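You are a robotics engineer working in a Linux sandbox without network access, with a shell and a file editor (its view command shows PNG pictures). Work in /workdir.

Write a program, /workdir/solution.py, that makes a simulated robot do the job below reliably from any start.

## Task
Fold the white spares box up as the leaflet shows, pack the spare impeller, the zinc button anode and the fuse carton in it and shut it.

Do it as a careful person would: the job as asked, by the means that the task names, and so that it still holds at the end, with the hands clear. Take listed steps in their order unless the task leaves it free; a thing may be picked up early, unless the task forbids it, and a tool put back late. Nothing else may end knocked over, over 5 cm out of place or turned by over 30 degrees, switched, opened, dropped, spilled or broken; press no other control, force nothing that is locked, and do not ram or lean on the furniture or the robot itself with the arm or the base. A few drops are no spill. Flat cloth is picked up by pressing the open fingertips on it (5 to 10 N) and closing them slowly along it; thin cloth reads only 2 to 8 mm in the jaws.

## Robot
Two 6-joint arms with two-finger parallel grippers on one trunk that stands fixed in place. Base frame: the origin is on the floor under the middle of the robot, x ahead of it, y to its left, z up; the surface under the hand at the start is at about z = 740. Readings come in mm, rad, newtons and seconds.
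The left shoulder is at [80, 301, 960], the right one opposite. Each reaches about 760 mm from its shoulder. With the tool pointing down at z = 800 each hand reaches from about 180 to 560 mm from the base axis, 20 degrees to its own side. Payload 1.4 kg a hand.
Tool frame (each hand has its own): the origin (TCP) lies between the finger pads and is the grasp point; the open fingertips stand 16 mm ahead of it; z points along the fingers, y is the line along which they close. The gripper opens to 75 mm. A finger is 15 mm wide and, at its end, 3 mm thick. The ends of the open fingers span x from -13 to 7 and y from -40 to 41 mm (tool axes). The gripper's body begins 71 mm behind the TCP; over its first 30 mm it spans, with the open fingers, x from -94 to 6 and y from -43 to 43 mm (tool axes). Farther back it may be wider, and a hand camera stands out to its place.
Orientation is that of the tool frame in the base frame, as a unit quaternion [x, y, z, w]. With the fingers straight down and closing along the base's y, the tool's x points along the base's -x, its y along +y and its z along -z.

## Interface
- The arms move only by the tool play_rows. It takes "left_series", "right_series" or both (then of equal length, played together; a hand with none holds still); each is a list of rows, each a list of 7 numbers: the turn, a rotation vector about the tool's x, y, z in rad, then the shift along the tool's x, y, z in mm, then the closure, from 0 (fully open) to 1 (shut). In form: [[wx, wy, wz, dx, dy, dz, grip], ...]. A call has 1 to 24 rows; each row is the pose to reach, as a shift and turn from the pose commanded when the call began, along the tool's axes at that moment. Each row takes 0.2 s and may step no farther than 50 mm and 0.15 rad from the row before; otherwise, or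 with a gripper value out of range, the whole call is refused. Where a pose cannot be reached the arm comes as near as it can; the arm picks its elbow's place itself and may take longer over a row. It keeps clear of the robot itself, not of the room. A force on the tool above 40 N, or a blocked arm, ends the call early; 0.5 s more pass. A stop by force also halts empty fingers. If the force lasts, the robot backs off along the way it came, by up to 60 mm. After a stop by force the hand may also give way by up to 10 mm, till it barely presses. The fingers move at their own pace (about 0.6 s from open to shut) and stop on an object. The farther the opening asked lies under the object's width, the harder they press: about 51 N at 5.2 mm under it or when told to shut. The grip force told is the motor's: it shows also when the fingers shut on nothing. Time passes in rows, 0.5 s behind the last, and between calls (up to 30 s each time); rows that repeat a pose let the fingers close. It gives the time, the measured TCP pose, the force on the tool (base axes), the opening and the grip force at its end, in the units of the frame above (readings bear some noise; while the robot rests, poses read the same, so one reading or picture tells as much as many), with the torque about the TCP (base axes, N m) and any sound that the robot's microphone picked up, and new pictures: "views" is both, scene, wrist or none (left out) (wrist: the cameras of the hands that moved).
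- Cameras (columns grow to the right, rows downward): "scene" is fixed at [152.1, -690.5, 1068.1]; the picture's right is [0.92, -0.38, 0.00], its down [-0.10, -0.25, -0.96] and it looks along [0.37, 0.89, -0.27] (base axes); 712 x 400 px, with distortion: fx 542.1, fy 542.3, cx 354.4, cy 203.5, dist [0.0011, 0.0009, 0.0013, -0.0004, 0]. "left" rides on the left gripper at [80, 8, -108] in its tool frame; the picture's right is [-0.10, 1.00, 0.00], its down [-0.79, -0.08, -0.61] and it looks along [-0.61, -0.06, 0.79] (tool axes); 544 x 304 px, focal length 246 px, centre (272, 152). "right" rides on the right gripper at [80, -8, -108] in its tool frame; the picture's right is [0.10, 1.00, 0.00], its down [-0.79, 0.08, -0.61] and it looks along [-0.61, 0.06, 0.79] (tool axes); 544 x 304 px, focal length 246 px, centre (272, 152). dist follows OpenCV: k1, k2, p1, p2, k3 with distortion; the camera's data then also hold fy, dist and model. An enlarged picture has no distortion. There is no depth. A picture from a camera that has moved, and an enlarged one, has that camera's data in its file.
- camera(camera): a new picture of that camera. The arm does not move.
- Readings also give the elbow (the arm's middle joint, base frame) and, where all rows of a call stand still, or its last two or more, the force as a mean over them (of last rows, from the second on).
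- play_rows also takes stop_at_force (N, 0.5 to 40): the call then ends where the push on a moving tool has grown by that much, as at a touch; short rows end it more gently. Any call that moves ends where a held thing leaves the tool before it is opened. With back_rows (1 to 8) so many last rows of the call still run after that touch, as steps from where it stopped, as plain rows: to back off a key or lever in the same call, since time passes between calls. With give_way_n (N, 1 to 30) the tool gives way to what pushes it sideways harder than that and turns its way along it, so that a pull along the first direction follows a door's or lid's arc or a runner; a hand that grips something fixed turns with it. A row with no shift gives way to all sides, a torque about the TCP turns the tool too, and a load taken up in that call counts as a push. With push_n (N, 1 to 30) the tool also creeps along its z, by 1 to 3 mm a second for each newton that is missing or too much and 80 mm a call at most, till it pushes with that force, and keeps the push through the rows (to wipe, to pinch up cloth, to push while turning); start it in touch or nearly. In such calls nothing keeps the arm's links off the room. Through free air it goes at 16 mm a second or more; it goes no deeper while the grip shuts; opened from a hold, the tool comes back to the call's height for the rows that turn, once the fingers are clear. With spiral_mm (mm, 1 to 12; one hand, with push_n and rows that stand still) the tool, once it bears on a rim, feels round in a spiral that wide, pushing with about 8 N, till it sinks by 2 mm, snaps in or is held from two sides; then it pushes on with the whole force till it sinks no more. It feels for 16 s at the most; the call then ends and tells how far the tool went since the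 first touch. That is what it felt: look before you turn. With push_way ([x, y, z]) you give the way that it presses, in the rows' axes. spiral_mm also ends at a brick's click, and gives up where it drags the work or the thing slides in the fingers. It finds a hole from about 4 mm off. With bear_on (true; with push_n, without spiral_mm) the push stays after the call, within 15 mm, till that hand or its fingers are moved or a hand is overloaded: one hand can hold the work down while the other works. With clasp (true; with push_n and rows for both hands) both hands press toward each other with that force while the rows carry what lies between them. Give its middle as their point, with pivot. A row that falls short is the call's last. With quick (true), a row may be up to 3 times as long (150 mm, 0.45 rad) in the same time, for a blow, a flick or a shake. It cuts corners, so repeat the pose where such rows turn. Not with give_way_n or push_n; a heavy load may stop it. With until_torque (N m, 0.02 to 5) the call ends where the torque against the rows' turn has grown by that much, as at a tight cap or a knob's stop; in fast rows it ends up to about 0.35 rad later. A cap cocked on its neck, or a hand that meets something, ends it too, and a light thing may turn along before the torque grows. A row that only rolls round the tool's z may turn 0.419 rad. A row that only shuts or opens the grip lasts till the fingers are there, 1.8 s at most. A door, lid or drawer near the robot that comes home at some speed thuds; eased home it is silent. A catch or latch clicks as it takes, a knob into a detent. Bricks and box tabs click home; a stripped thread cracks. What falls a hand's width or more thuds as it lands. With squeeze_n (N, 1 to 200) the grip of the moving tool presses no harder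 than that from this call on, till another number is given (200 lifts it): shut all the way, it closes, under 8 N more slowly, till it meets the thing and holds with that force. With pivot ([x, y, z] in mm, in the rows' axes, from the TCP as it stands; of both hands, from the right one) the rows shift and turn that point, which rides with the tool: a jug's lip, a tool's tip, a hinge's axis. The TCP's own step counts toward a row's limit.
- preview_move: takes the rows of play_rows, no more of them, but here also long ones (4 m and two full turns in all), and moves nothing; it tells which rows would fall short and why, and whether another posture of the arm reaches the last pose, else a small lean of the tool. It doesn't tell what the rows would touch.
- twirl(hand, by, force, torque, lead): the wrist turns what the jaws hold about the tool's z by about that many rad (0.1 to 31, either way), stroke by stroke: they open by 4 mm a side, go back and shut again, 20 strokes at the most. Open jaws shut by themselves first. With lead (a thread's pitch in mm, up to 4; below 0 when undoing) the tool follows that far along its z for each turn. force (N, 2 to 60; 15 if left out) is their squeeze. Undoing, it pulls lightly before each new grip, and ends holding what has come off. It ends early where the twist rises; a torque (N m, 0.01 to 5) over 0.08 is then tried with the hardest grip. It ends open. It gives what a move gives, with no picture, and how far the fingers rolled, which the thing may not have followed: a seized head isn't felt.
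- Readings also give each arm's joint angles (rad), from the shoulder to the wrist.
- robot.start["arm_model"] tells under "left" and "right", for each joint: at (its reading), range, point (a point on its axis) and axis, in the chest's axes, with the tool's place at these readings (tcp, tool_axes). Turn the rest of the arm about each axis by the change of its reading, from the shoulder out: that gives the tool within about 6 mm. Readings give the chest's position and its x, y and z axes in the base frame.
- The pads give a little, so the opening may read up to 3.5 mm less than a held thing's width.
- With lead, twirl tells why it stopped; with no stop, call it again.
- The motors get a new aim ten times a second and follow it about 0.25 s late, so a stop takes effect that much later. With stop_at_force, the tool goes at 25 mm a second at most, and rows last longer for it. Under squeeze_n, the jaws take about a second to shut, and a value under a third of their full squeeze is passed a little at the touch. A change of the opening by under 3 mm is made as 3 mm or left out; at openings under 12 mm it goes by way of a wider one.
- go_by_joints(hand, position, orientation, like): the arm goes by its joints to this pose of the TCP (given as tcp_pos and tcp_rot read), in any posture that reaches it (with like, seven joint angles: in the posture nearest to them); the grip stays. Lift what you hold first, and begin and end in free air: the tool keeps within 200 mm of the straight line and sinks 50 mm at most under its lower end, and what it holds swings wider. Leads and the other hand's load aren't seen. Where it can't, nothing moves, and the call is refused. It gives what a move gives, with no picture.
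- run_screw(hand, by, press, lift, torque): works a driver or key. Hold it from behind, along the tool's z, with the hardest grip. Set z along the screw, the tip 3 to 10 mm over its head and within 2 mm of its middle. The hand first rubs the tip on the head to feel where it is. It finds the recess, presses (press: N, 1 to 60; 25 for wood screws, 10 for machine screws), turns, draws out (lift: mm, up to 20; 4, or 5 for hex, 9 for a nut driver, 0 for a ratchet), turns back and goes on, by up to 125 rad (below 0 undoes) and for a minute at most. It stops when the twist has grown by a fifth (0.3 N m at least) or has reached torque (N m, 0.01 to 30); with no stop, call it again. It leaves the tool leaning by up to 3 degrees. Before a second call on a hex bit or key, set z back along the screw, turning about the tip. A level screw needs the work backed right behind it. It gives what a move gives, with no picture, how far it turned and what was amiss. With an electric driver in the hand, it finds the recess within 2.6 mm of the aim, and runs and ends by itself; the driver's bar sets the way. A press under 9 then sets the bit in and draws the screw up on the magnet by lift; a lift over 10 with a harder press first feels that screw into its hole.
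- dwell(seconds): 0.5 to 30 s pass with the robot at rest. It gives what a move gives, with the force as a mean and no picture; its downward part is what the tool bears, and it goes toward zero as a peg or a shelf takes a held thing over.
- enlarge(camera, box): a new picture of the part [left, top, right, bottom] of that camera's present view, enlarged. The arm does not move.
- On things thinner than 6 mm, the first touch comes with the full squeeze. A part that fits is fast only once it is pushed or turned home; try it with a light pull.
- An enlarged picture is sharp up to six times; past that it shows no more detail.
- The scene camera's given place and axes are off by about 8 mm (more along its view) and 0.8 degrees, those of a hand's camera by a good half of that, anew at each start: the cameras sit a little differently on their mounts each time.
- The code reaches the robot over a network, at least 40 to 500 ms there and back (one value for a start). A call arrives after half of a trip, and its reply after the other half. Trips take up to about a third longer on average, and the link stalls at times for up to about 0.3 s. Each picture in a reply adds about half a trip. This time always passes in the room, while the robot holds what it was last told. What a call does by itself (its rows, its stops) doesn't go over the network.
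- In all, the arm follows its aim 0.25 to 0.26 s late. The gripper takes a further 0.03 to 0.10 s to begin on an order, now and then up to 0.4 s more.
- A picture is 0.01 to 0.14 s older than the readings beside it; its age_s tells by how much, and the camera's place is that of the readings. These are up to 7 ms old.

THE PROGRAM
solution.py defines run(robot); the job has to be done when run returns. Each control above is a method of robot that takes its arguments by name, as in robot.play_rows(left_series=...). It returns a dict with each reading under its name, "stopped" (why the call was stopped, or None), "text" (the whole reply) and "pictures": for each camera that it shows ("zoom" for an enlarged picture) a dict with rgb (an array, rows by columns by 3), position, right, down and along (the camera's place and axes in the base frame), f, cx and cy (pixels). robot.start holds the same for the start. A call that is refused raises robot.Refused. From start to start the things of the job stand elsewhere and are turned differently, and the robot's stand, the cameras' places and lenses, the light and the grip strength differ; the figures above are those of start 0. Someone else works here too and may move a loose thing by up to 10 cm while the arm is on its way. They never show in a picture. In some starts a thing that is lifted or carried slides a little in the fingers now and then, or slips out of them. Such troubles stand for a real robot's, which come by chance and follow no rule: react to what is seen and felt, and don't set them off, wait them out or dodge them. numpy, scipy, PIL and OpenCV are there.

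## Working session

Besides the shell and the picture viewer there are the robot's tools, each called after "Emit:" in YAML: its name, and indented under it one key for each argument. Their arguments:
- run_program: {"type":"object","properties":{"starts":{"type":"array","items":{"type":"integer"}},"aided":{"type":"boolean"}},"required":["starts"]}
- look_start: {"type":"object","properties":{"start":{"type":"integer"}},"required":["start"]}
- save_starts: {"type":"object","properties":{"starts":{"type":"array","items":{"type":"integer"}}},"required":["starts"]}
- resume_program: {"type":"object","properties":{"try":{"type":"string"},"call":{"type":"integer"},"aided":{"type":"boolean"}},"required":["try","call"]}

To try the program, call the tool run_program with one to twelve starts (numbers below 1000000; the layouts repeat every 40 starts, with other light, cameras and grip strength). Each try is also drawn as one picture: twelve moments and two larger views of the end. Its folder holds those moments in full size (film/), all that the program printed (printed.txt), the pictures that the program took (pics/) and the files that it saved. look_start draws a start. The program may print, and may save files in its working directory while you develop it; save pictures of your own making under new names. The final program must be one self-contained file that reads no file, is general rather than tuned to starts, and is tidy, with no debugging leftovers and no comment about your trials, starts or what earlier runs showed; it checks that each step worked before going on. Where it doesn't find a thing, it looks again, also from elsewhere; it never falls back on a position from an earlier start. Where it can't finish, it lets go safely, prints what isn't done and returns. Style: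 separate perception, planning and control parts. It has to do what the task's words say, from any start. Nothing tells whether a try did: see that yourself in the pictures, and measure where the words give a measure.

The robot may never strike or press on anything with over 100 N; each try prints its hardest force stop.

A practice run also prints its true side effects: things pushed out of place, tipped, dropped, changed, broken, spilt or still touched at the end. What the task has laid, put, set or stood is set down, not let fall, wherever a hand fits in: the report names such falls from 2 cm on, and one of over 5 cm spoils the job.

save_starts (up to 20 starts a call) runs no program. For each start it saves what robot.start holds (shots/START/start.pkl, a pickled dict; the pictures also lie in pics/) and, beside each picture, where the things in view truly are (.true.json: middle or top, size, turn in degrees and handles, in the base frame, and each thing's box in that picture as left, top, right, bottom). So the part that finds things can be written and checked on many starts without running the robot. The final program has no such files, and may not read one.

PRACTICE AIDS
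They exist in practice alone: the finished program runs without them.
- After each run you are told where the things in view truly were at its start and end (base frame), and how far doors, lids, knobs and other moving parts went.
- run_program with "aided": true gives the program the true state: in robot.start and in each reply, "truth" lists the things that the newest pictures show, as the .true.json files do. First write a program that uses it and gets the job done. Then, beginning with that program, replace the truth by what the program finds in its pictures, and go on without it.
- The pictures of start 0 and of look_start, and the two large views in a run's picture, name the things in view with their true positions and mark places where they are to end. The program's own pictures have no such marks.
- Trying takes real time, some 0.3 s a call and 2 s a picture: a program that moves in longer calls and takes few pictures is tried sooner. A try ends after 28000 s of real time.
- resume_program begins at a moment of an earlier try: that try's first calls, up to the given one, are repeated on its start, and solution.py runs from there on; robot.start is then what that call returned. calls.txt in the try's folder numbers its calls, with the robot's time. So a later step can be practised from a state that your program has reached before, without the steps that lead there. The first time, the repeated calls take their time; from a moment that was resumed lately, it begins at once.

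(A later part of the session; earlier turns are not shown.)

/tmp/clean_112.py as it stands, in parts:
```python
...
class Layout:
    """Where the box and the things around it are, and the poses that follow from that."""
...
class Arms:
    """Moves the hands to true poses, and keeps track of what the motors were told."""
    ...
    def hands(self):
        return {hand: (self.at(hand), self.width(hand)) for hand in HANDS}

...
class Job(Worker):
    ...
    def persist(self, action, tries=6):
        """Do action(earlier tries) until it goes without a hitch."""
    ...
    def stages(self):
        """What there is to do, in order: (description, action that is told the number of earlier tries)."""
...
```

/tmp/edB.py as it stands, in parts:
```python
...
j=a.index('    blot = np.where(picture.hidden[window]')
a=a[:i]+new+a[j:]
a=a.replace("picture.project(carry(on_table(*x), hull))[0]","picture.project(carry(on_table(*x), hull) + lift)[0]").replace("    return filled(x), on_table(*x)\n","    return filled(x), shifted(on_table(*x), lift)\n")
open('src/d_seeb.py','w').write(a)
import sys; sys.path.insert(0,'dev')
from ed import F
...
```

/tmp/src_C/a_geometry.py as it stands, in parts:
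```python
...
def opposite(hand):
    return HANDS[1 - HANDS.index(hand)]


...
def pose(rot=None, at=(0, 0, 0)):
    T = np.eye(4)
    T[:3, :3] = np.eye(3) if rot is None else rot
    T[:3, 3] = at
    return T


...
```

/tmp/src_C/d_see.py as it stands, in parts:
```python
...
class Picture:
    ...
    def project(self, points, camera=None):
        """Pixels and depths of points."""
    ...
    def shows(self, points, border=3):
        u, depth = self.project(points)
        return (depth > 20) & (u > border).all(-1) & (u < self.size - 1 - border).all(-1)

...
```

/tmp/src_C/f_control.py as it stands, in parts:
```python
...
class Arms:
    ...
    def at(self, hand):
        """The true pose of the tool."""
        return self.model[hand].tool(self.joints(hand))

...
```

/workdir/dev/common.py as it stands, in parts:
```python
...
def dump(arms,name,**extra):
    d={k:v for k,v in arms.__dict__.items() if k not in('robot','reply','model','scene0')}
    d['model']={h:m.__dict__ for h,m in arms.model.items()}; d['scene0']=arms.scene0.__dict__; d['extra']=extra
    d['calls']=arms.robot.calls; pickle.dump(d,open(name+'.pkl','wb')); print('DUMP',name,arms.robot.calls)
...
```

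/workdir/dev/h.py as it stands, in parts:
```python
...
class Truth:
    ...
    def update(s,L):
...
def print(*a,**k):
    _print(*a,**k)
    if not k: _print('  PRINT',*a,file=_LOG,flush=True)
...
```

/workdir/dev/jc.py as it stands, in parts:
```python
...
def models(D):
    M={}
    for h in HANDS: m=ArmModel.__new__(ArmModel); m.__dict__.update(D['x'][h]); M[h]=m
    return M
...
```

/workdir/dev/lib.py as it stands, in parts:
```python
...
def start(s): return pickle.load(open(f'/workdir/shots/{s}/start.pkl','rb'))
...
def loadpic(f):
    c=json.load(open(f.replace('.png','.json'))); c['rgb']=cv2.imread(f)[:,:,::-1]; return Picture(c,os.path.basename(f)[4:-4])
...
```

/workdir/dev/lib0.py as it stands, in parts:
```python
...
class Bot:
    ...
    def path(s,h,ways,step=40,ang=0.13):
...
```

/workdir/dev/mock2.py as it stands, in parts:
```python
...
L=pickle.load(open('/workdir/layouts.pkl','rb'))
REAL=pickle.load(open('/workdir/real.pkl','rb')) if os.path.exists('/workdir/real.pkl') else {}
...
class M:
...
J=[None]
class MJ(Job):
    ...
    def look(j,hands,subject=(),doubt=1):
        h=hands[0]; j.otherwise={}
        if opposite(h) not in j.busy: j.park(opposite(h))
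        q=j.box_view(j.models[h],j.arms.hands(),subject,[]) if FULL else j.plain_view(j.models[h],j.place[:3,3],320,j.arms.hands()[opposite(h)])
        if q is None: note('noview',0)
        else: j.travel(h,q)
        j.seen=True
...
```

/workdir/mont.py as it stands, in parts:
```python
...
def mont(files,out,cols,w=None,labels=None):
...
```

View /workdir/runs/112_start1016/film.png

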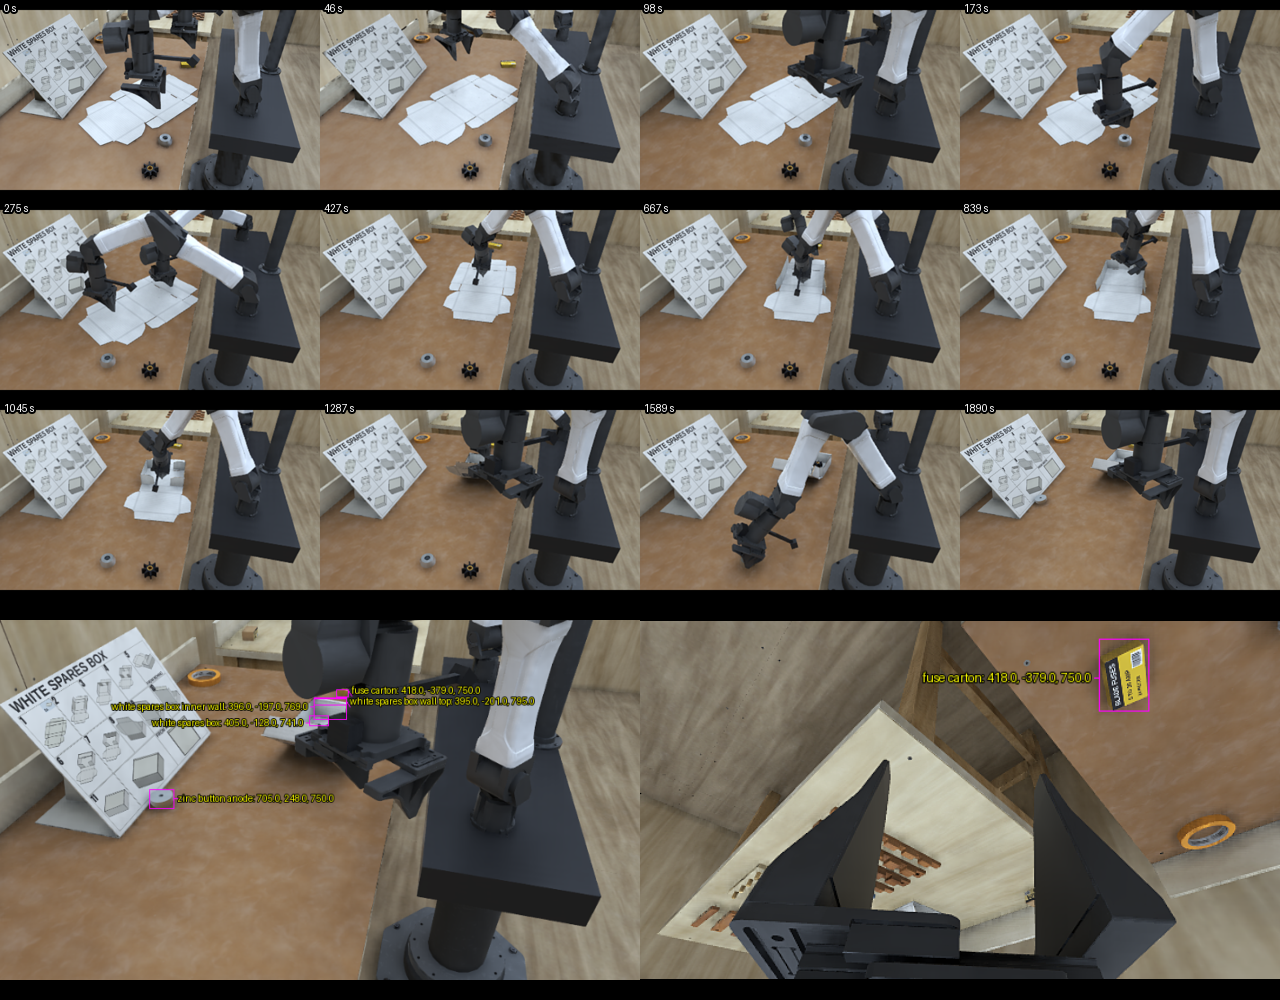

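```bash
cd /workdir && sed -n '538,575p' runs/112_start1016/calls.txt | tr '\n' ';'; echo; ls runs/112_start1016/pics | grep png | awk -F_ '$1>=519' | tr '\n' ' '; cat mont.py | head -30; cat src/d_seeb.py
```

```text
538 1557.4 s play_rows;539 1557.6 s camera;540 1561.0 s play_rows;541 1563.7 s play_rows;542 1566.3 s play_rows;543 1566.4 s camera;544 1571.3 s play_rows;545 1575.2 s play_rows;546 1575.3 s camera;547 1578.4 s play_rows;548 1579.4 s play_rows;549 1580.5 s play_rows;550 1581.5 s play_rows;551 1581.7 s camera;552 1583.5 s play_rows;553 1586.0 s play_rows;554 1589.0 s play_rows;555 1590.7 s play_rows;556 1593.7 s play_rows;557 1595.9 s play_rows;558 1600.0 s play_rows;559 1601.8 s play_rows;560 1603.3 s play_rows;561 1604.1 s go_by_joints;562 1608.4 s play_rows;563 1609.2 s go_by_joints;564 1609.4 s camera;565 1614.8 s play_rows;566 1618.7 s play_rows;567 1622.0 s play_rows;568 1625.1 s play_rows;569 1625.2 s camera;570 1630.0 s play_rows;571 1630.2 s camera;572 1633.7 s play_rows;573 1633.9 s camera;574 1635.8 s play_rows;575 1636.0 s camera;
524_left.png 537_left.png 543_left.png 555_left.png 561_left.png 571_left.png 574_left.png 581_left.png 584_left.png 590_left.png 601_left.png 605_left.png 608_left.png 613_left.png 627_left.png 632_right.png 634_left.png 636_right.png 638_right.png 640_left.png 642_right.png 644_right.png 646_left.png 648_right.png 650_left.png 652_right.png 655_left.png 657_left.png 659_right.png 662_right.png 664_right.png 666_left.png 668_left.png 671_right.png 674_left.png 676_right.png 678_right.png 680_right.png 682_right.png 684_left.png 686_right.png 688_left.png 690_left.png 692_left.png 694_right.png 696_right.png 698_left.png 700_left.png 702_right.png 704_right.png 706_right.png 708_left.png 710_right.png 713_left.png 715_left.png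 717_right.png 719_right.png 721_left.png 723_left.png 726_left.png 730_right.png 733_left.png 736_right.png 738_right.png 740_left.png 742_left.png 744_left.png 746_left.png 748_right.png 750_left.png 752_left.png 754_left.png 756_right.png 758_right.png 760_right.png 763_left.png 765_right.png 767_right.png 769_left.png 771_left.png 773_left.png 775_left.png 777_left.png 779_left.png import sys
from PIL import Image, ImageDraw
def mont(files,out,cols,w=None,labels=None):
    ims=[Image.open(f).convert('RGB') if isinstance(f,str) else Image.fromarray(f) for f in files]
    if w: ims=[i.resize((w,int(i.height*w/i.width)),Image.LANCZOS) for i in ims]
    W=max(i.width for i in ims);H=max(i.height for i in ims)
    rows=(len(ims)+cols-1)//cols
    M=Image.new('RGB',(W*cols,H*rows))
    for k,i in enumerate(ims):
        M.paste(i,((k%cols)*W,(k//cols)*H))
        lab=labels[k] if labels else (files[k][-28:] if isinstance(files[k],str) else str(k))
        d=ImageDraw.Draw(M); d.rectangle([(k%cols)*W,(k//cols)*H,(k%cols)*W+6*len(str(lab))+4,(k//cols)*H+12],fill=(0,0,0)); d.text(((k%cols)*W+2,(k//cols)*H),str(lab),fill=(255,255,0))
    M.save(out)
if __name__=='__main__':
    mont(sys.argv[4:],sys.argv[1],int(sys.argv[2]),int(sys.argv[3]) or None)

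def log_colour(rgb):
    """For each pixel: red against green, green against blue, and brightness, all as logarithms."""
    g = np.log(cv2.GaussianBlur(rgb, (0, 0), 0.8).astype(np.float32) + 4)
    return np.dstack([g[..., 0] - g[..., 1], g[..., 1] - g[..., 2], g.mean(-1)])


class Palette:
    """How one camera renders the white card and the table, learnt from pictures of the flat blank."""

    def __init__(self, pictures, place):
        rim, outward = BLANK_RIM
        around = rim + 22 * outward - CARD * Z

        def colour(points):
            points = carry(place, points)
            return np.median(np.vstack([sample(log_colour(p.rgb), p.project(points)[0])[p.clear(points)] for p in pictures]), 0)

        self.white, self.table = colour(rim - 15 * outward), colour(around[~on_blank(around, 12)])
        patch = place[:3, 3] + [(x, y, 0) for x in range(-450, 451, 12) for y in range(-450, 451, 12) if np.hypot(x, y) < 450]
        self.patch = patch[(patch - place[:3, 3]) @ unit(place[:3, 3] * SIDEWAYS) > -60]  # where the table is sure to be

    def tints(self, colour):
        """How warm a colour is, from 0 for the card to 1 for the table, and how far it is off the line between the two."""
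        red, yellow = np.moveaxis((colour - self.white)[..., :2], -1, 0)
        warm = (red + yellow) / (self.table - self.white)[:2].sum()
        return warm, yellow - red - warm * ((self.table - self.white) @ (-1, 1, 0))

    def follow_light(self, picture, colour):
        """Take the table's tint afresh from a picture that shows enough of it."""
        samples = sample(colour, picture.project(self.patch)[0])[picture.clear(self.patch)]
        warm, hue = self.tints(samples)
        samples = samples[(np.abs(warm - 1.05) < 0.45) & (np.abs(hue) < 0.1)]
        if len(samples) > 100:
            self.table = np.r_[np.median(samples, 0)[:2], self.table[2]]

    def classes(self, picture):
        """Which pixels look like the table, neutral, dark, mid grey and yellow, and how much like table or cut card."""
        colour = log_colour(picture.rgb)
        self.follow_light(picture, colour)
        warm, hue = self.tints(colour)
        hue, (red, yellow, _) = cv2.GaussianBlur(hue, (0, 0), 1.5), np.moveaxis(colour - self.white, -1, 0)
        level = colour[..., 2] - self.table[2]
        neutral = (np.abs(warm) < 0.45) & (np.abs(hue) < 0.2)
        streak = cv2.morphologyEx(warm.clip(0) - 0.7 * level, cv2.MORPH_TOPHAT, np.ones((7, 7), np.uint8))
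        olive = 5 * (hue - 0.03).clip(0)  # shaded card takes on the tint of the walls
        brown = np.maximum((warm - olive - 0.25) / 0.45, (streak - 0.1) / 0.4).clip(0, 1).astype(np.float32)
        table = (warm > 0.55) & (warm < 1.6) & (np.abs(hue) < 0.06) & (level > -1.0)
        return {"brown": brown, "table": table, "bare": np.abs(hue) < 0.035, "neutral": neutral, "dark": (level < -0.5) & ~table,
                "grey": neutral & (level > -0.5), "yellow": (yellow > 0.45) & (hue > 0.3) & (red < 0.38 * yellow)}


class Bench:
    """A plan of the table, from the votes of many pictures."""

    CELL, LOW, SHAPE = 5.0, np.array([-200.0, -900.0]), (250, 360)

    def __init__(self, blank):
        self.blank = blank
        self.grid = np.stack(np.meshgrid(*map(np.arange, self.SHAPE), indexing="ij"), -1) * self.CELL + self.LOW
        self.points = np.concatenate([self.grid, np.full(self.SHAPE + (1,), TABLE)], -1)
        self.votes = {name: np.zeros(self.SHAPE, np.float32) for name in ("all", "table", "neutral")}

    def add(self, picture):
        rays = self.points - picture.pose[:3, 3]
        steep = -rays[..., 2] / np.linalg.norm(rays, axis=-1)
        weight = picture.clear(self.points) * (steep > 0.2) * steep
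        card = on_blank(carry(inverse(self.blank), self.points), 8)
        pixels = picture.project(self.points)[0]
        self.votes["all"] += weight * ~card
        for name, image in (("table", picture.classes["table"] & picture.classes["bare"]), ("neutral", picture.classes["neutral"])):
            self.votes[name] += weight * ~card * sample(image.astype(np.float32), pixels)

    def share(self, name):
        return self.votes[name] / (self.votes["all"] + 0.2)

    def leaflet(self):
        """The middle of the leaflet's foot, with x pointing to its back."""
        half = LEAFLET_SIZE[0] / 2
        x, y = np.meshgrid(*[np.arange(-50, 51) * self.CELL] * 2, indexing="ij")
        body = ((x > 0) & (x < 90) & (np.abs(y) < half)).astype(np.float32)
        around = ((x > -35) & (x < 25) & (np.abs(y) < half + 35)) * (1 - body)
        table, neutral = self.share("table"), self.share("neutral")
        found = []
        for yaw in range(-80, 81, 2):
            M = cv2.getRotationMatrix2D((50, 50), yaw, 1)
            score = sum(cv2.filter2D(image, -1, cv2.warpAffine(kernel.astype(np.float32), M, (101, 101)), borderType=cv2.BORDER_CONSTANT)
                        for image, kernel in ((neutral - 3 * table, body), (2 * table - neutral, around)))
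            score[np.hypot(*np.moveaxis(self.grid, -1, 0)) < 380] = -np.inf
            i = np.unravel_index(score.argmax(), score.shape)
            found.append((float(score[i]) / body.sum(), *self.grid[i], yaw))
        score, x, y, yaw = max(found)
        return on_table(x, y, yaw) if score > 0.5 else None

    def outline(self):
        """The rectangle that the table fills."""
        seen = self.votes["all"] / (self.votes["all"] + 0.2)
        evidence = self.share("table") + self.share("neutral") - 0.6 * seen
        away = np.linalg.norm(self.grid - self.blank[:2, 3], axis=-1)

        def totals(along, within, start):
            """The running total of the evidence, cell by cell along an axis."""
            bins = np.clip((along[within] - start) / self.CELL + 1, 0, 400).astype(int)
            return np.cumsum(np.bincount(bins, evidence[within], 401))

        found, cells = [], int(Table.WIDTH / self.CELL)
        for yaw in range(-60, 61, 2):
            x, y = np.moveaxis(self.grid @ turn(Z, yaw)[:2, :2], -1, 0)
            x0, y0 = self.blank[:2, 3] @ turn(Z, yaw)[:2, :2]
            inward = totals(-x, away < 480, 60 - x0)
            near = x0 - 60 - self.CELL * inward.argmax()
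            across = totals(y, (x > near + 20) & (x < near + 400), y0 - 1000)
            found.append((inward.max() - 3 * abs(yaw), yaw, near, y0 - 1000 + self.CELL * (across[cells:] - across[:-cells]).argmax()))
        return Table(*max(found)[1:])


def closed(mask, size):
    """The mask with its gaps up to this size filled."""
    return cv2.morphologyEx(mask.astype(np.float32), cv2.MORPH_CLOSE, cv2.getStructuringElement(cv2.MORPH_ELLIPSE, (int(size) | 1,) * 2))


class Overhead:
    """A picture laid out as a plan of what lies at some height over the table; masked pixels and flat rays tell nothing."""

    def __init__(self, picture, masked, low, high, cell, height, steep):
        self.grid = np.stack(np.meshgrid(*map(np.arange, low, high, (cell, cell)), indexing="ij"), -1)
        points = np.concatenate([self.grid, np.full(self.grid.shape[:2] + (1,), TABLE + height)], -1)
        rays, self.pixels = points - picture.pose[:3, 3], picture.project(points)[0]
        self.seen = picture.shows(points) & (self.plan(masked) == 0) & (-rays[..., 2] > steep * np.linalg.norm(rays, axis=-1))
        self.radius = np.hypot(*np.meshgrid(*[np.arange(-18, 19) * cell] * 2))

    def plan(self, image):
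        return sample(image.astype(np.float32), self.pixels)

    def mean(self, plan, inner, outer):
        """The mean over a ring around each cell."""
        kernel = ((self.radius >= inner) & (self.radius <= outer)).astype(np.float32)
        return cv2.filter2D((plan * self.seen).astype(np.float32), -1, kernel / kernel.sum(), borderType=cv2.BORDER_CONSTANT)

    def best(self, score):
        i = np.unravel_index(score.argmax(), score.shape)
        return float(score[i]), on_table(*self.grid[i], 0)


def spot_spares(picture, masked):
    """Where the spares seem to lie on the bare table: {name: (score, place)}."""
    view = Overhead(picture, masked, (-160, -850), (860, 850), 4.0, 12, 0.3)
    plan, mean = {name: view.plan(image) for name, image in picture.classes.items()}, view.mean
    other, found, plan["dark"] = 1 - plan["table"], {}, closed(plan["dark"] * view.seen, 5)
    far = np.min([np.linalg.norm(view.grid - arm_base(hand)[:2], axis=-1) for hand in HANDS], 0) > 740
    for name, (_, colour, *_) in SPARES.items():
        if name == "carton":
            score = np.minimum(2.5 * mean(plan[colour], 0, 30), mean(other, 0, 22)) - 2.5 * mean(other, 56, 70)
        else:
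            score = mean(plan[colour], 0, 19) - 2.5 * mean(other, 42, 56)
        found[name] = view.best(score - 1.5 * np.maximum(0, 0.6 - mean(plan["table"], 44, 66)) - far)
    return {name: spot for name, spot in found.items() if spot[0] > 0.45}


def spot_on_card(picture, masked, name, cards):
    """Where a spare lies on or beside these flat panels, by the looks of its top; or None."""
    def off_card(points):
        return np.min([beside(panel, (points - P[:2, 3]) @ P[:2, :2]) for panel, P in cards.items()], 0)

    corners = np.vstack([carry(P, [(*corner, 0) for corner in PANELS[panel][3]]) for panel, P in cards.items()])[:, :2]
    view = Overhead(picture, masked, corners.min(0) - 60, corners.max(0) + 60, 1.5, CARD + 20, 0.7)
    (red, yellow, level), mean, classes = np.moveaxis(view.plan(log_colour(picture.rgb)), -1, 0), view.mean, picture.classes
    printed = closed(~classes["grey"] & ~classes["table"] & (masked == 0), 13) > 0
    if name == "carton":  # yellow with a black band
        score = np.minimum(2 * mean(view.plan(classes["yellow"]), 0, 27), mean(view.plan(printed), 0, 22)) - 0.2
    elif name == "impeller":  # a brass hub in a black body
        score = (mean(red + yellow, 5, 8) - mean(red + yellow, 11, 16)) * mean(view.plan(classes["dark"]), 11, 16) ** 2
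    else:  # a smooth grey disc with a bore and a sharp rim
        body, slope = mean(level, 11, 17), np.minimum(np.hypot(*np.gradient(level)), 0.05)
        flaws = 2 * np.sqrt(np.abs(mean(level ** 2, 11, 17) - body ** 2)) + mean(1 - view.plan(classes["neutral"]), 0, 17)
        score = np.minimum(body - mean(level, 0, 2), 0.4) + 10 * (mean(slope, 18, 24) - mean(slope, 12, 16)) - flaws
    score, place = view.best(score * (mean(1, 0, 20) > 0.95) * (off_card(view.grid) < 30))
    if score < 0.36:
        return None
    place = shifted(place, CARD * Z * (off_card(place[:2, 3]) < 0))
    return fit_spare(picture, printed, name, place)[1] if name == "carton" else place


def fit_spare(picture, blot, name, place):
    """Fit a spare's hull to the pixels that may be its own: (the part of the hull that they fill, place)."""
    hull, zoom, lift = SPARES[name].hull, 2, (place[2, 3] - TABLE) * Z
    corners = picture.project(carry(place, drum(52 if name == "carton" else 36, 52 if name == "carton" else 36, 22)))[0]
    low, high = np.clip([corners.min(0), corners.max(0) + 1], 0, picture.size).astype(int)
    window = np.s_[low[1]:high[1], low[0]:high[0]]
    blot = blot[window] & (picture.covered([carry(place, 1.4 * drum(38, 38, 16))], 0)[window] > 0)
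    blot = np.where(picture.hidden[window], 0.5, blot)  # what is behind the robot counts neither for it nor against it
    blot = cv2.resize(blot.astype(np.float32), None, fx=zoom, fy=zoom)
    if name == "impeller":
        blot = closed(blot, 0.5 * (high - low).mean())
    blot = cv2.GaussianBlur(blot, (0, 0), 0.08 * (high - low).mean())

    def filled(x):
        pixels = (picture.project(carry(on_table(*x), hull) + lift)[0] - low + 0.5) * zoom - 0.5
        outline = cv2.convexHull(np.round(8 * pixels).astype(np.int32))
        shape = cv2.fillConvexPoly(np.zeros(blot.shape, np.uint8), outline, 255, cv2.LINE_AA, 3) / 255.0
        return float((blot * shape).sum() / max(shape.sum(), cv2.contourArea(outline) / 64))

    x = max((np.array([*place[:2, 3], yaw]) for yaw in (range(0, 180, 12) if name == "carton" else [0])), key=filled)
    moves = np.vstack([np.zeros(3)] + [s * e for e in np.diag([1, 1, 1.5])[:3 if name == "carton" else 2] for s in (1, -1)])
    for step in (4, 4, 2, 2, 2, 1, 1, 1, 1, 0.5, 0.5, 0.5):
        x = max(x + step * moves, key=filled)
    return filled(x), shifted(on_table(*x), lift)
```

```bash
cd /workdir && cat > /tmp/v1.py <<'EOF'
import sys; sys.path.insert(0,'/workdir/dev'); sys.path.insert(0,'/workdir')
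from lib import *
from mont import mont
d='/workdir/runs/112_start1016/pics/'
fs=sorted(glob.glob(d+'*.png')); out=[];lab=[]
for f in fs:
    n=int(os.path.basename(f)[:3])
    if n<580: continue
    p=loadpic(f); at=np.array([[705,248,750.]])
    px=p.project(at)[0][0]; dist=np.linalg.norm(at[0]-p.pose[:3,3])
    if n<=613 or (p.shows(at)[0] and dist<480):
        im=np.ascontiguousarray(p.rgb.copy()); 
        if n>613: cv2.circle(im,tuple(int(v) for v in px),30,(255,0,255),1)
        out.append(im); lab.append(f"{n} d{dist:.0f} cam{p.pose[:3,3].round()}")
print(len(out)); mont(out[:20],'/tmp/v1.png',4,400,lab[:20])
EOF
python3 /tmp/v1.py
```

```text
14
```

View /tmp/v1.png

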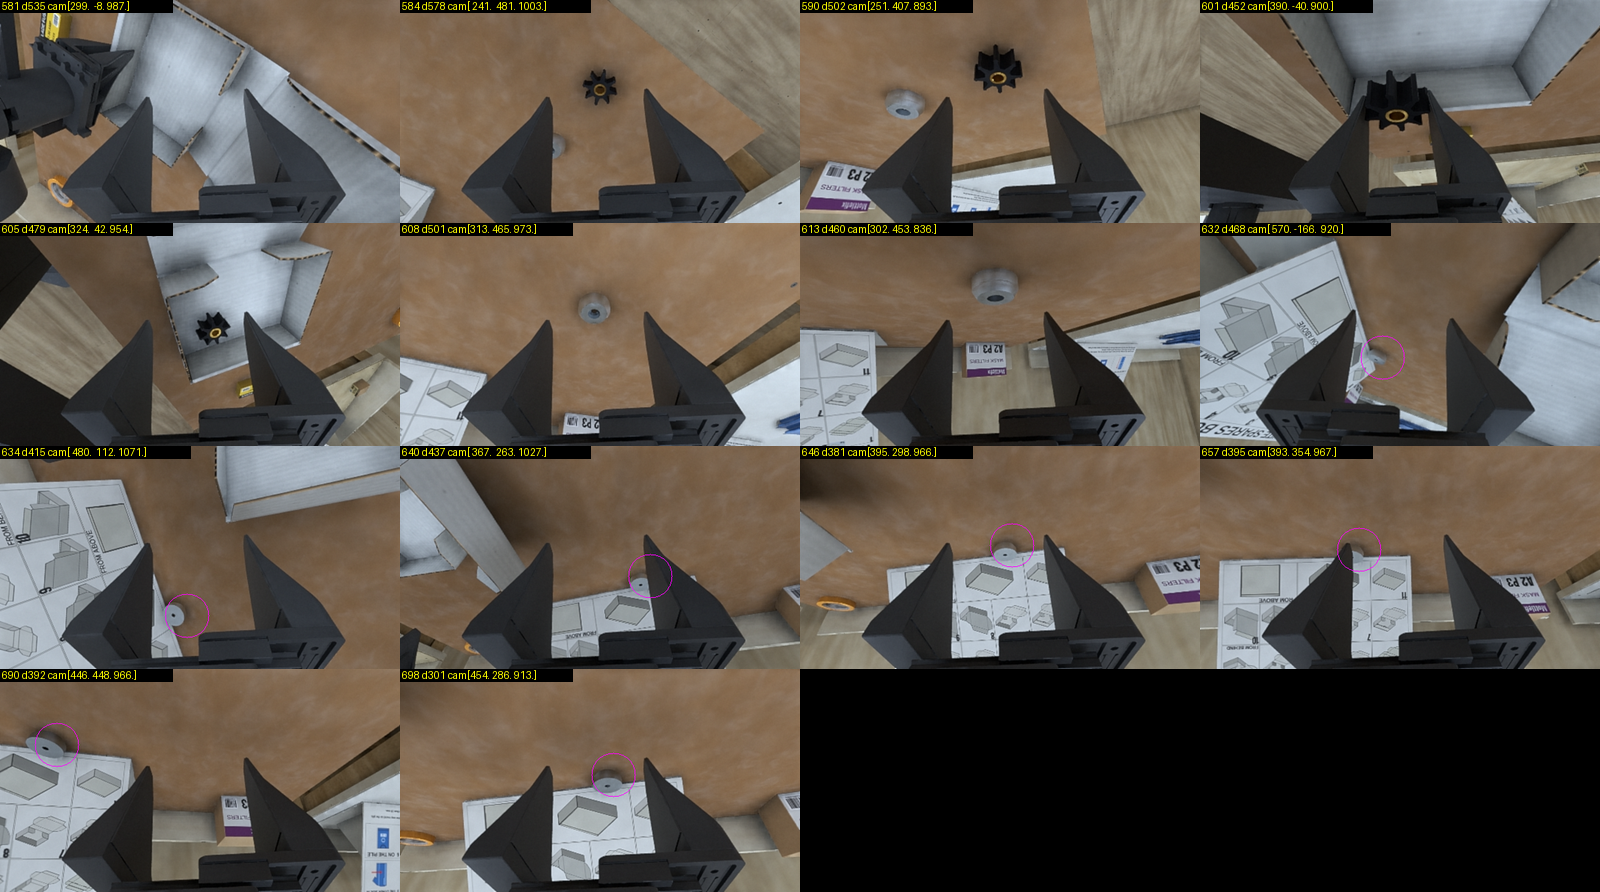

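```bash
cd /workdir && cat > dev/verify.py <<'EOF'
"""python3 dev/verify.py RUN: for each start the last picture of the open packed box and the end view"""
import sys; sys.path.insert(0,'/workdir/dev'); sys.path.insert(0,'/workdir')
from lib import *
from mont import mont
out=[];lab=[]
for d in sorted(glob.glob(f'/workdir/runs/{sys.argv[1]}_start*')):
    fs=[f for f in sorted(glob.glob(d+'/pics/*.png')) if 'scene' not in f]
    def yellow(f):
        im=cv2.imread(f).astype(int); b,g,r=np.moveaxis(im,-1,0); return int(((g>1.9*b+15)&(g>0.72*r)&(g>80)).sum())
    k=max(i for i in range(len(fs)-8,len(fs)) if yellow(fs[i])>150 or i==len(fs)-8)
    out+= [fs[k],fs[-1]]; lab+=[d.split('start')[1]+' '+os.path.basename(fs[k]),os.path.basename(fs[-1])]
mont(out,'/tmp/verify.png',6,320,lab)
EOF
python3 dev/verify.py 112; cat src/f_control.py
```

```text
# =============================================================================
# Control
# =============================================================================

DRAG = np.radians([0.2, 0.45, 0.35, 0.3, 0.3, 0.3])  # how far friction leaves each joint behind
FIRM = 30.0  # N, as the motors read it


class Arms:
    """Moves the hands to true poses, and keeps track of what the motors were told."""

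    def __init__(self, robot):
        self.robot, self.reply = robot, robot.start
        self.model = {h: ArmModel(h, robot.start) for h in HANDS}
        self.told = {h: self.joints(h) for h in HANDS}
        self.wanted = {h: self.joints(h) for h in HANDS}
        self.push = {h: NO_PUSH for h in HANDS}
        self.grip = {h: closure(self.width(h)) for h in HANDS}
        self.trim = {h: np.zeros(6) for h in HANDS}
        self.lead = {h: np.zeros(6) for h in HANDS}
        self.scene_pose, self.clicks, self.adrift, self.carried = None, 0, set(), None

    def joints(self, hand):
        return joints_read(hand, self.reply)

    def width(self, hand):
        return self.reply[hand + "_grip_width"]

    def at(self, hand):
        """The true pose of the tool."""
        return self.model[hand].tool(self.joints(hand))

    def goal(self, hand):
        """The true pose that the tool is to have."""
        return self.model[hand].tool(self.wanted[hand])

    def hands(self):
        return {hand: (self.at(hand), self.width(hand)) for hand in HANDS}

    def orders(self, hand, rows):
        """Rows of [joints, push, closure, motor angles, lead], allowing for the joints' give and friction."""
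        lead, before = self.lead[hand], self.wanted[hand]
        out = [(before, self.push[hand], self.grip[hand], self.told[hand], lead)]
        for q, push, grip in rows:
            lead, before = np.clip(lead + 4 * (q - before), -DRAG, DRAG), q
            give = tip_jacobian(hand, q).T @ push / STIFFNESS if push.any() else 0.0
            out.append((q, push, grip, np.clip(q + self.trim[hand] + lead + give, JOINT_LOW + 0.004, JOINT_HIGH - 0.004), lead))
        return out

    def in_steps(self, series):
        """The orders for the hands, with rows put in wherever a step would be too long."""
        length = max(map(len, series.values()))
        orders = {h: self.orders(h, rows + rows[-1:] * (length - len(rows))) for h, rows in series.items()}
        out = {h: [] for h in orders}
        for i in range(length):
            for count in range(1, 200):
                parts = {h: [[a + (b - a) * k / count for a, b in zip(*rows[i:i + 2])] for k in range(count + 1)]
                         for h, rows in orders.items()}
                poses = [[forward(h, row[3]) for row in part] for h, part in parts.items()]
                if all(d < 40 and a < 7 for way in poses for d, a in map(gap, way, way[1:])):
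                    break
            for hand, part in parts.items():
                out[hand] += [(*row[:2], orders[hand][i + 1][2], *row[3:]) for row in part[1:]]
        return out

    def send(self, orders, options):
        """Play the rows of one call; returns how many of them were played."""
        arguments = {}
        for hand, rows in orders.items():
            back = inverse(forward(hand, self.told[hand]))
            steps = [(back @ forward(hand, row[3]), row[2]) for row in rows]
            arguments[hand + "_series"] = [[*map(float, spin_of(D[:3, :3])), *map(float, D[:3, 3]), float(grip)] for D, grip in steps]
        self.reply = self.robot.play_rows(**arguments, **options)
        text = self.reply["text"]
        self.clicks += sum(line.count("click") for line in text.split("\n") if line.startswith("heard"))
        short = {hand: (float(far), np.degrees(float(angle))) for hand, far, angle in
                 re.findall(r"(\w+) hand out of reach.*?short by ([\d.]+) mm and ([\d.]+) rad", text)}
        done = min([len(rows), *map(int, re.findall(r"(?:stopped in |\()row (\d+)", text))])
        for hand, rows in orders.items():
            told = ([self.told[hand]] + [row[3] for row in rows])[max(done - 1, 0)]
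            self.wanted[hand], self.push[hand], self.grip[hand], self.told[hand], self.lead[hand] = rows[max(done - 1, 0)]
            if hand in short:
                step = np.array(gap(forward(hand, told), forward(hand, self.told[hand])))
                missing = min(1.0, np.dot(short[hand], (1, 4)) / (step @ (1, 4) + 1e-6)) * (self.told[hand] - told)
                self.told[hand], self.wanted[hand] = self.told[hand] - missing, self.wanted[hand] - missing
                self.adrift.add(hand)
        if any(far > 8 or angle > 4 for far, angle in short.values()) and not self.reply["stopped"]:
            raise Hitch(f"the {' and '.join(short)} arm cannot get there")
        return done

    def take_up(self, hand):
        """Go on from where the hand has truly got to."""
        self.told[hand] = self.wanted[hand] = self.joints(hand)
        self.push[hand], self.lead[hand] = NO_PUSH, np.zeros(6)
        self.adrift.add(hand)

    def anchor(self, hand):
        """Name the pose of a hand in free air afresh, after the robot has changed it by itself."""
        T = forward(hand, self.told[hand])
        try:
            self.reply = self.robot.go_by_joints(hand=hand, position=T[:3, 3].tolist(), like=list(self.reply[hand + "_joint angles"]),
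                                                 orientation=Rotation.from_matrix(T[:3, :3]).as_quat().tolist())
            self.adrift.discard(hand)
        except self.robot.Refused:
            pass

    def play(self, series, **options):
        """Play {hand: [(joints, push, closure)]}."""
        orders = self.in_steps(series)
        length = len(next(iter(orders.values())))
        size = -(-length // -(-length // 24))
        done = self.send({h: rows[:size] for h, rows in orders.items()}, options)
        if self.reply["stopped"]:
            self.after_stop(self.reply["stopped"], series)
            done = min(done, length - 1)
        if done < length:
            self.play({h: [row[:3] for row in rows[done:]] for h, rows in orders.items()}, **options)

    def after_stop(self, reason, moving):
        """A stop slackens both arms. If it was harmless, let the hand that holds the work press again, if need be less."""
        holders = {h: (self.wanted[h], self.push[h] * (0.85 if f"({h} hand)" in reason else 1), self.grip[h])
                   for h in HANDS if h not in moving and self.push[h].any()}
        for hand in HANDS:
            self.take_up(hand)
        let_card_go = "left the tool" in reason and not self.carried
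        if not let_card_go and not any(f"({h} hand)" in reason and -push[2] > 11 for h, (_, push, _) in holders.items()):
            raise Hitch(reason)
        for hand, hold in holders.items():
            self.press_again(hand, *hold)

    def press_again(self, hand, q, push, grip):
        try:
            self.play({hand: [(q, s * push, grip) for s in (0, 0.3, 0.6, 0.85, 1, 1)]})
        except Hitch:
            if np.linalg.norm(push) < 14:
                raise
            self.press_again(hand, q, 0.85 * push, grip)

    def line(self, hand, aims, step):
        """Rows along straight lines through the aims (plain poses mean no push)."""
        here, push, grip, rows = self.goal(hand), self.push[hand], self.grip[hand], []
        for aim in map(as_aim, aims):
            grip = grip if aim.grip is None else aim.grip
            distance, angle = gap(here, aim.T)
            change = np.linalg.norm(aim.push - push)
            count = int(max(1, np.ceil(distance / step + change / 3), np.ceil(angle / min(6.0, 2 + step / 2) + change / 3)))
            for s in np.arange(1, count + 1) / count:
                rows.append((self.model[hand].joints_for(blend(here, aim.T, s))[0], push + s * (aim.push - push), grip))
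            here, push = aim.T, aim.push
        return rows

    def move(self, ways, step=30.0, **options):
        self.play({h: self.line(h, w, step) for h, w in ways.items()}, **options)

    def swing(self, hand, route, grip, still=3):
        """Go through a list of joint angles, straight in the joints, and come to rest."""
        self.play({hand: [(q, NO_PUSH, grip) for q in route + route[-1:] * still]})
        if hand in self.adrift:
            self.anchor(hand)

    def ease(self, hand):
        """Lessen a lasting push, if it reads near the force at which the robot stops."""
        over = np.linalg.norm(self.reply[hand + "_wrist_force"]) - FIRM
        if over > 1 and self.push[hand].any():
            self.play({hand: [(self.wanted[hand], self.push[hand] * max(0.5, 1 - over / FIRM), self.grip[hand])] * 2})

    def wait(self, seconds):
        self.reply = self.robot.dwell(seconds=seconds)

    def settle(self, *hands, within=1.0, tries=3):
        """Trim the orders until the tools in free air truly are where they should be; a straight arm does not answer to that."""
        for _ in range(tries):
            off = [h for h in hands if gap(self.at(h), self.goal(h))[0] > within and not stretched(self.wanted[h])]
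            if not off:
                return
            for hand in off:
                self.trim[hand] = np.clip(self.trim[hand] + 0.9 * (self.wanted[hand] - self.joints(hand)), -0.03, 0.03)
            self.play({h: [(self.wanted[h], self.push[h], self.grip[h])] * 2 for h in off})

    def catch_up(self, hands, along):
        """Push harder along these axes while the work holds the hands back."""
        for _ in range(4):
            lags = {hand: (self.goal(hand) - self.at(hand))[:3, 3] * along for hand in hands}
            if max(map(np.linalg.norm, lags.values())) < 2.5:
                return
            self.move({hand: [Aim(self.goal(hand), self.push[hand] + np.clip(0.2 * lag, -2, 2))] * 3 for hand, lag in lags.items()})

    def picture(self, camera):
        """A new picture, with the robot itself masked."""
        picture = Picture(self.robot.camera(camera=camera)["pictures"][camera], camera)
        if camera != "scene":
            picture.joints = solve_arm(camera, picture.pose @ inverse(self.model[camera].mount))[0]
        self.situate(picture)
        picture.hidden = picture.covered(robot_hulls(self.hands(), camera), 4)
        return picture

    def situate(self, picture):
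        """Give a picture the true pose of its camera, as well as that is known now."""
        if picture.camera == "scene":
            picture.pose = picture.pose if self.scene_pose is None else self.scene_pose
        else:
            model = self.model[picture.camera]
            picture.pose = model.tool(picture.joints) @ model.camera_mount()
```

View /tmp/verify.png

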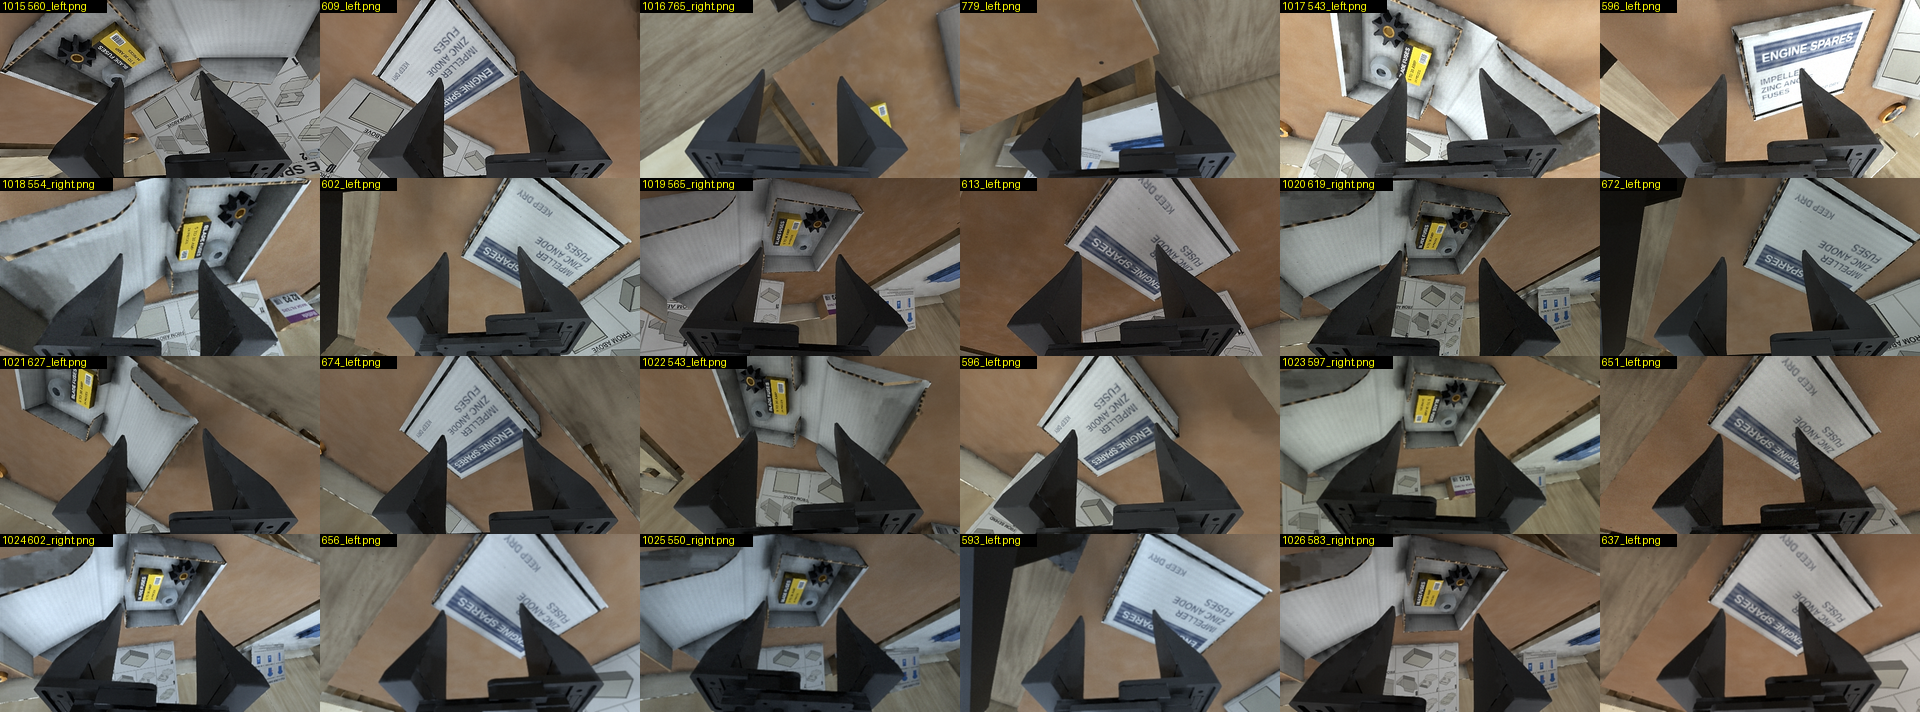

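```bash
cd /workdir; cp /tmp/clean_112.py /workdir/old/clean_112.py; head -20 src/a_geometry.py; grep -n "class Table" -A22 src/c_box.py; grep -n "def leaflet_distance" -A12 src/c_box.py; grep -n "def pitched" -A4 src/e_planc.py; grep -n "def joints_for" -A12 src/b_arm.py
cat > /tmp/grab.py <<'EOF'
# collect carry problems from the mock
import sys; args=sys.argv[1:]; sys.argv=['x']
exec(open('/workdir/dev/mock2.py').read())
P=[]
_ct=Job.carry_to
def ct(j,T):
    a=j.arms; h=a.carried.hand; box=Layout(j.place); box.__dict__.update({k:copy.deepcopy(getattr(j,k)) for k in('angles','leaflet','table','spares','load','locked','otherwise','packed')})
    rows=[]; old=a.send
    def send(o,x):
        if h in o: rows.extend(r[0] for r in o[h])
        return old(o,x)
    a.send=send; q0=a.wanted[h].copy(); _ct(j,T); del a.send
    P.append(dict(s=j.s,name=a.carried.name,box=box,model=j.models[h],start=q0,T=T,other=a.hands()[opposite(h)],width=a.carried.width,rows=rows))
Job.carry_to=ct
for s in map(int,args):
    if L[s]['L'] is None and s not in REAL: continue
    r=M(start(s)); j=MJ(Arms(r)); j.s=s; j.moves=[]; J[0]=j
    try:
        for k,(what,act) in enumerate(j.stages()):
            if k<19: j.persist(act)
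    except Exception as e: print(s,repr(e))
pickle.dump(P,open(f'/tmp/carries_{args[0]}.pkl','wb'))
EOF
(python3 /tmp/grab.py $(seq 0 19) &) ; python3 /tmp/grab.py $(seq 20 39); sleep 8; ls -la /tmp/carries_*
```

```text
"""Fold the white spares box, pack the three spares in it and shut it."""
import collections
import copy
import functools
import itertools
import re

import cv2
import numpy as np
from scipy.optimize import least_squares
from scipy.spatial.distance import cdist
from scipy.spatial.transform import Rotation

# =============================================================================
# Geometry (mm and degrees; a pose is a 4 x 4 matrix)
# =============================================================================

HANDS = ("left", "right")
SIDE = {"left": 1, "right": -1}
TABLE = 740.0
144:class Table:
145-    """The table's top: a rectangle with these limits along axes that are turned by yaw."""
146-
147-    DEPTH, WIDTH = 640.0, 1300.0
148-
149-    def __init__(self, yaw, near, right):
150-        self.place, self.low, self.high = on_table(0, 0, yaw), np.array([near, right]), np.array([near + self.DEPTH, right + self.WIDTH])
151-        self.hull = carry(self.place, box_surface((*self.low, -1), (*self.high, 0), 40))
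152-
153-    def inset(self, points):
154-        return -box_distance(carry(inverse(self.place), points)[..., :2], self.low, self.high)
155-
156-
157-def drum(foot, top, height):
158-    return np.array([(r * cosd(a), r * sind(a), z) for r, z in ((foot, 0), (top, height)) for a in range(0, 360, 15)])
159-
160-
161-# hull: standing on the origin; width: what the jaws read on it; slot: its place (u, v) in the box.
162-Spare = collections.namedtuple("Spare", "hull colour radius width squeeze slot")
163-SPARES = {"impeller": Spare(drum(24, 24, 22), "dark", 26, 49, 20, (-38, 24)),
164-          "anode": Spare(drum(23, 19, 20) + 2 * Z, "grey", 24, 47, 40, (40, 24)),
165-          "carton": Spare(box_surface((-37.5, -22.5, 0), (37.5, 22.5, 20), 80), "yellow", 44, 45, 14, (0, -31))}
130:def leaflet_distance(stand, points):
131-    """Distance from the wedge that the leaflet and its prop fill."""
132-    x, y, z = carry(inverse(stand), points).T
133-    width, length = LEAFLET_SIZE
134-    return np.max([z * sind(LEAFLET_LEAN) - x * cosd(LEAFLET_LEAN), np.abs(y) - width / 2 - 10,
135-                   z - length * cosd(LEAFLET_LEAN)], 0)
136-
137-
138-def leaflet_hull(stand):
139-    width, length = LEAFLET_SIZE
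140-    sheet = box_surface((-8, -width / 2 - 10, 0), (0, width / 2 + 10, length + 10), 30) @ turn(Y, LEAFLET_LEAN).T
141-    return carry(stand, np.vstack([sheet, sheet * (1.2, 1, 0)]))
142-
117:def pitched(azimuth, pitch):
118-    """A tool pointing down, with its camera toward the azimuth and its top leant that way."""
119-    return turn(Z, azimuth) @ turn(Y, pitch) @ axes(-Z, X)
120-
121-
110:    def joints_for(self, T):
111-        """The motor readings at which the tool truly has this pose, and their room."""
112-        q, room = solve_arm(self.hand, inverse(self.base(self.x)) @ T)
113-        span_room = room if room < min((q - JOINT_LOW).min(), (JOINT_HIGH - q).min()) else np.inf
114-        q = q - self.offsets(q, self.x)
115-        return q, float(min((q - JOINT_LOW).min(), (JOINT_HIGH - q).min(), span_room))
116-
117-
118-class Calibration:
119-    """Fits both arms' models, and the places where the flat blank has lain, to sightings of the blank."""
120-
121-    def __init__(self, models):
122-        self.models, self.fingertips = models, {}
28 KeyError('zinc button anode')
-rw-r--r-- 1 agent agent 25546993 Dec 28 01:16 /tmp/carries_0.pkl
-rw-r--r-- 1 agent agent 27753531 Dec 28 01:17 /tmp/carries_20.pkl
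```

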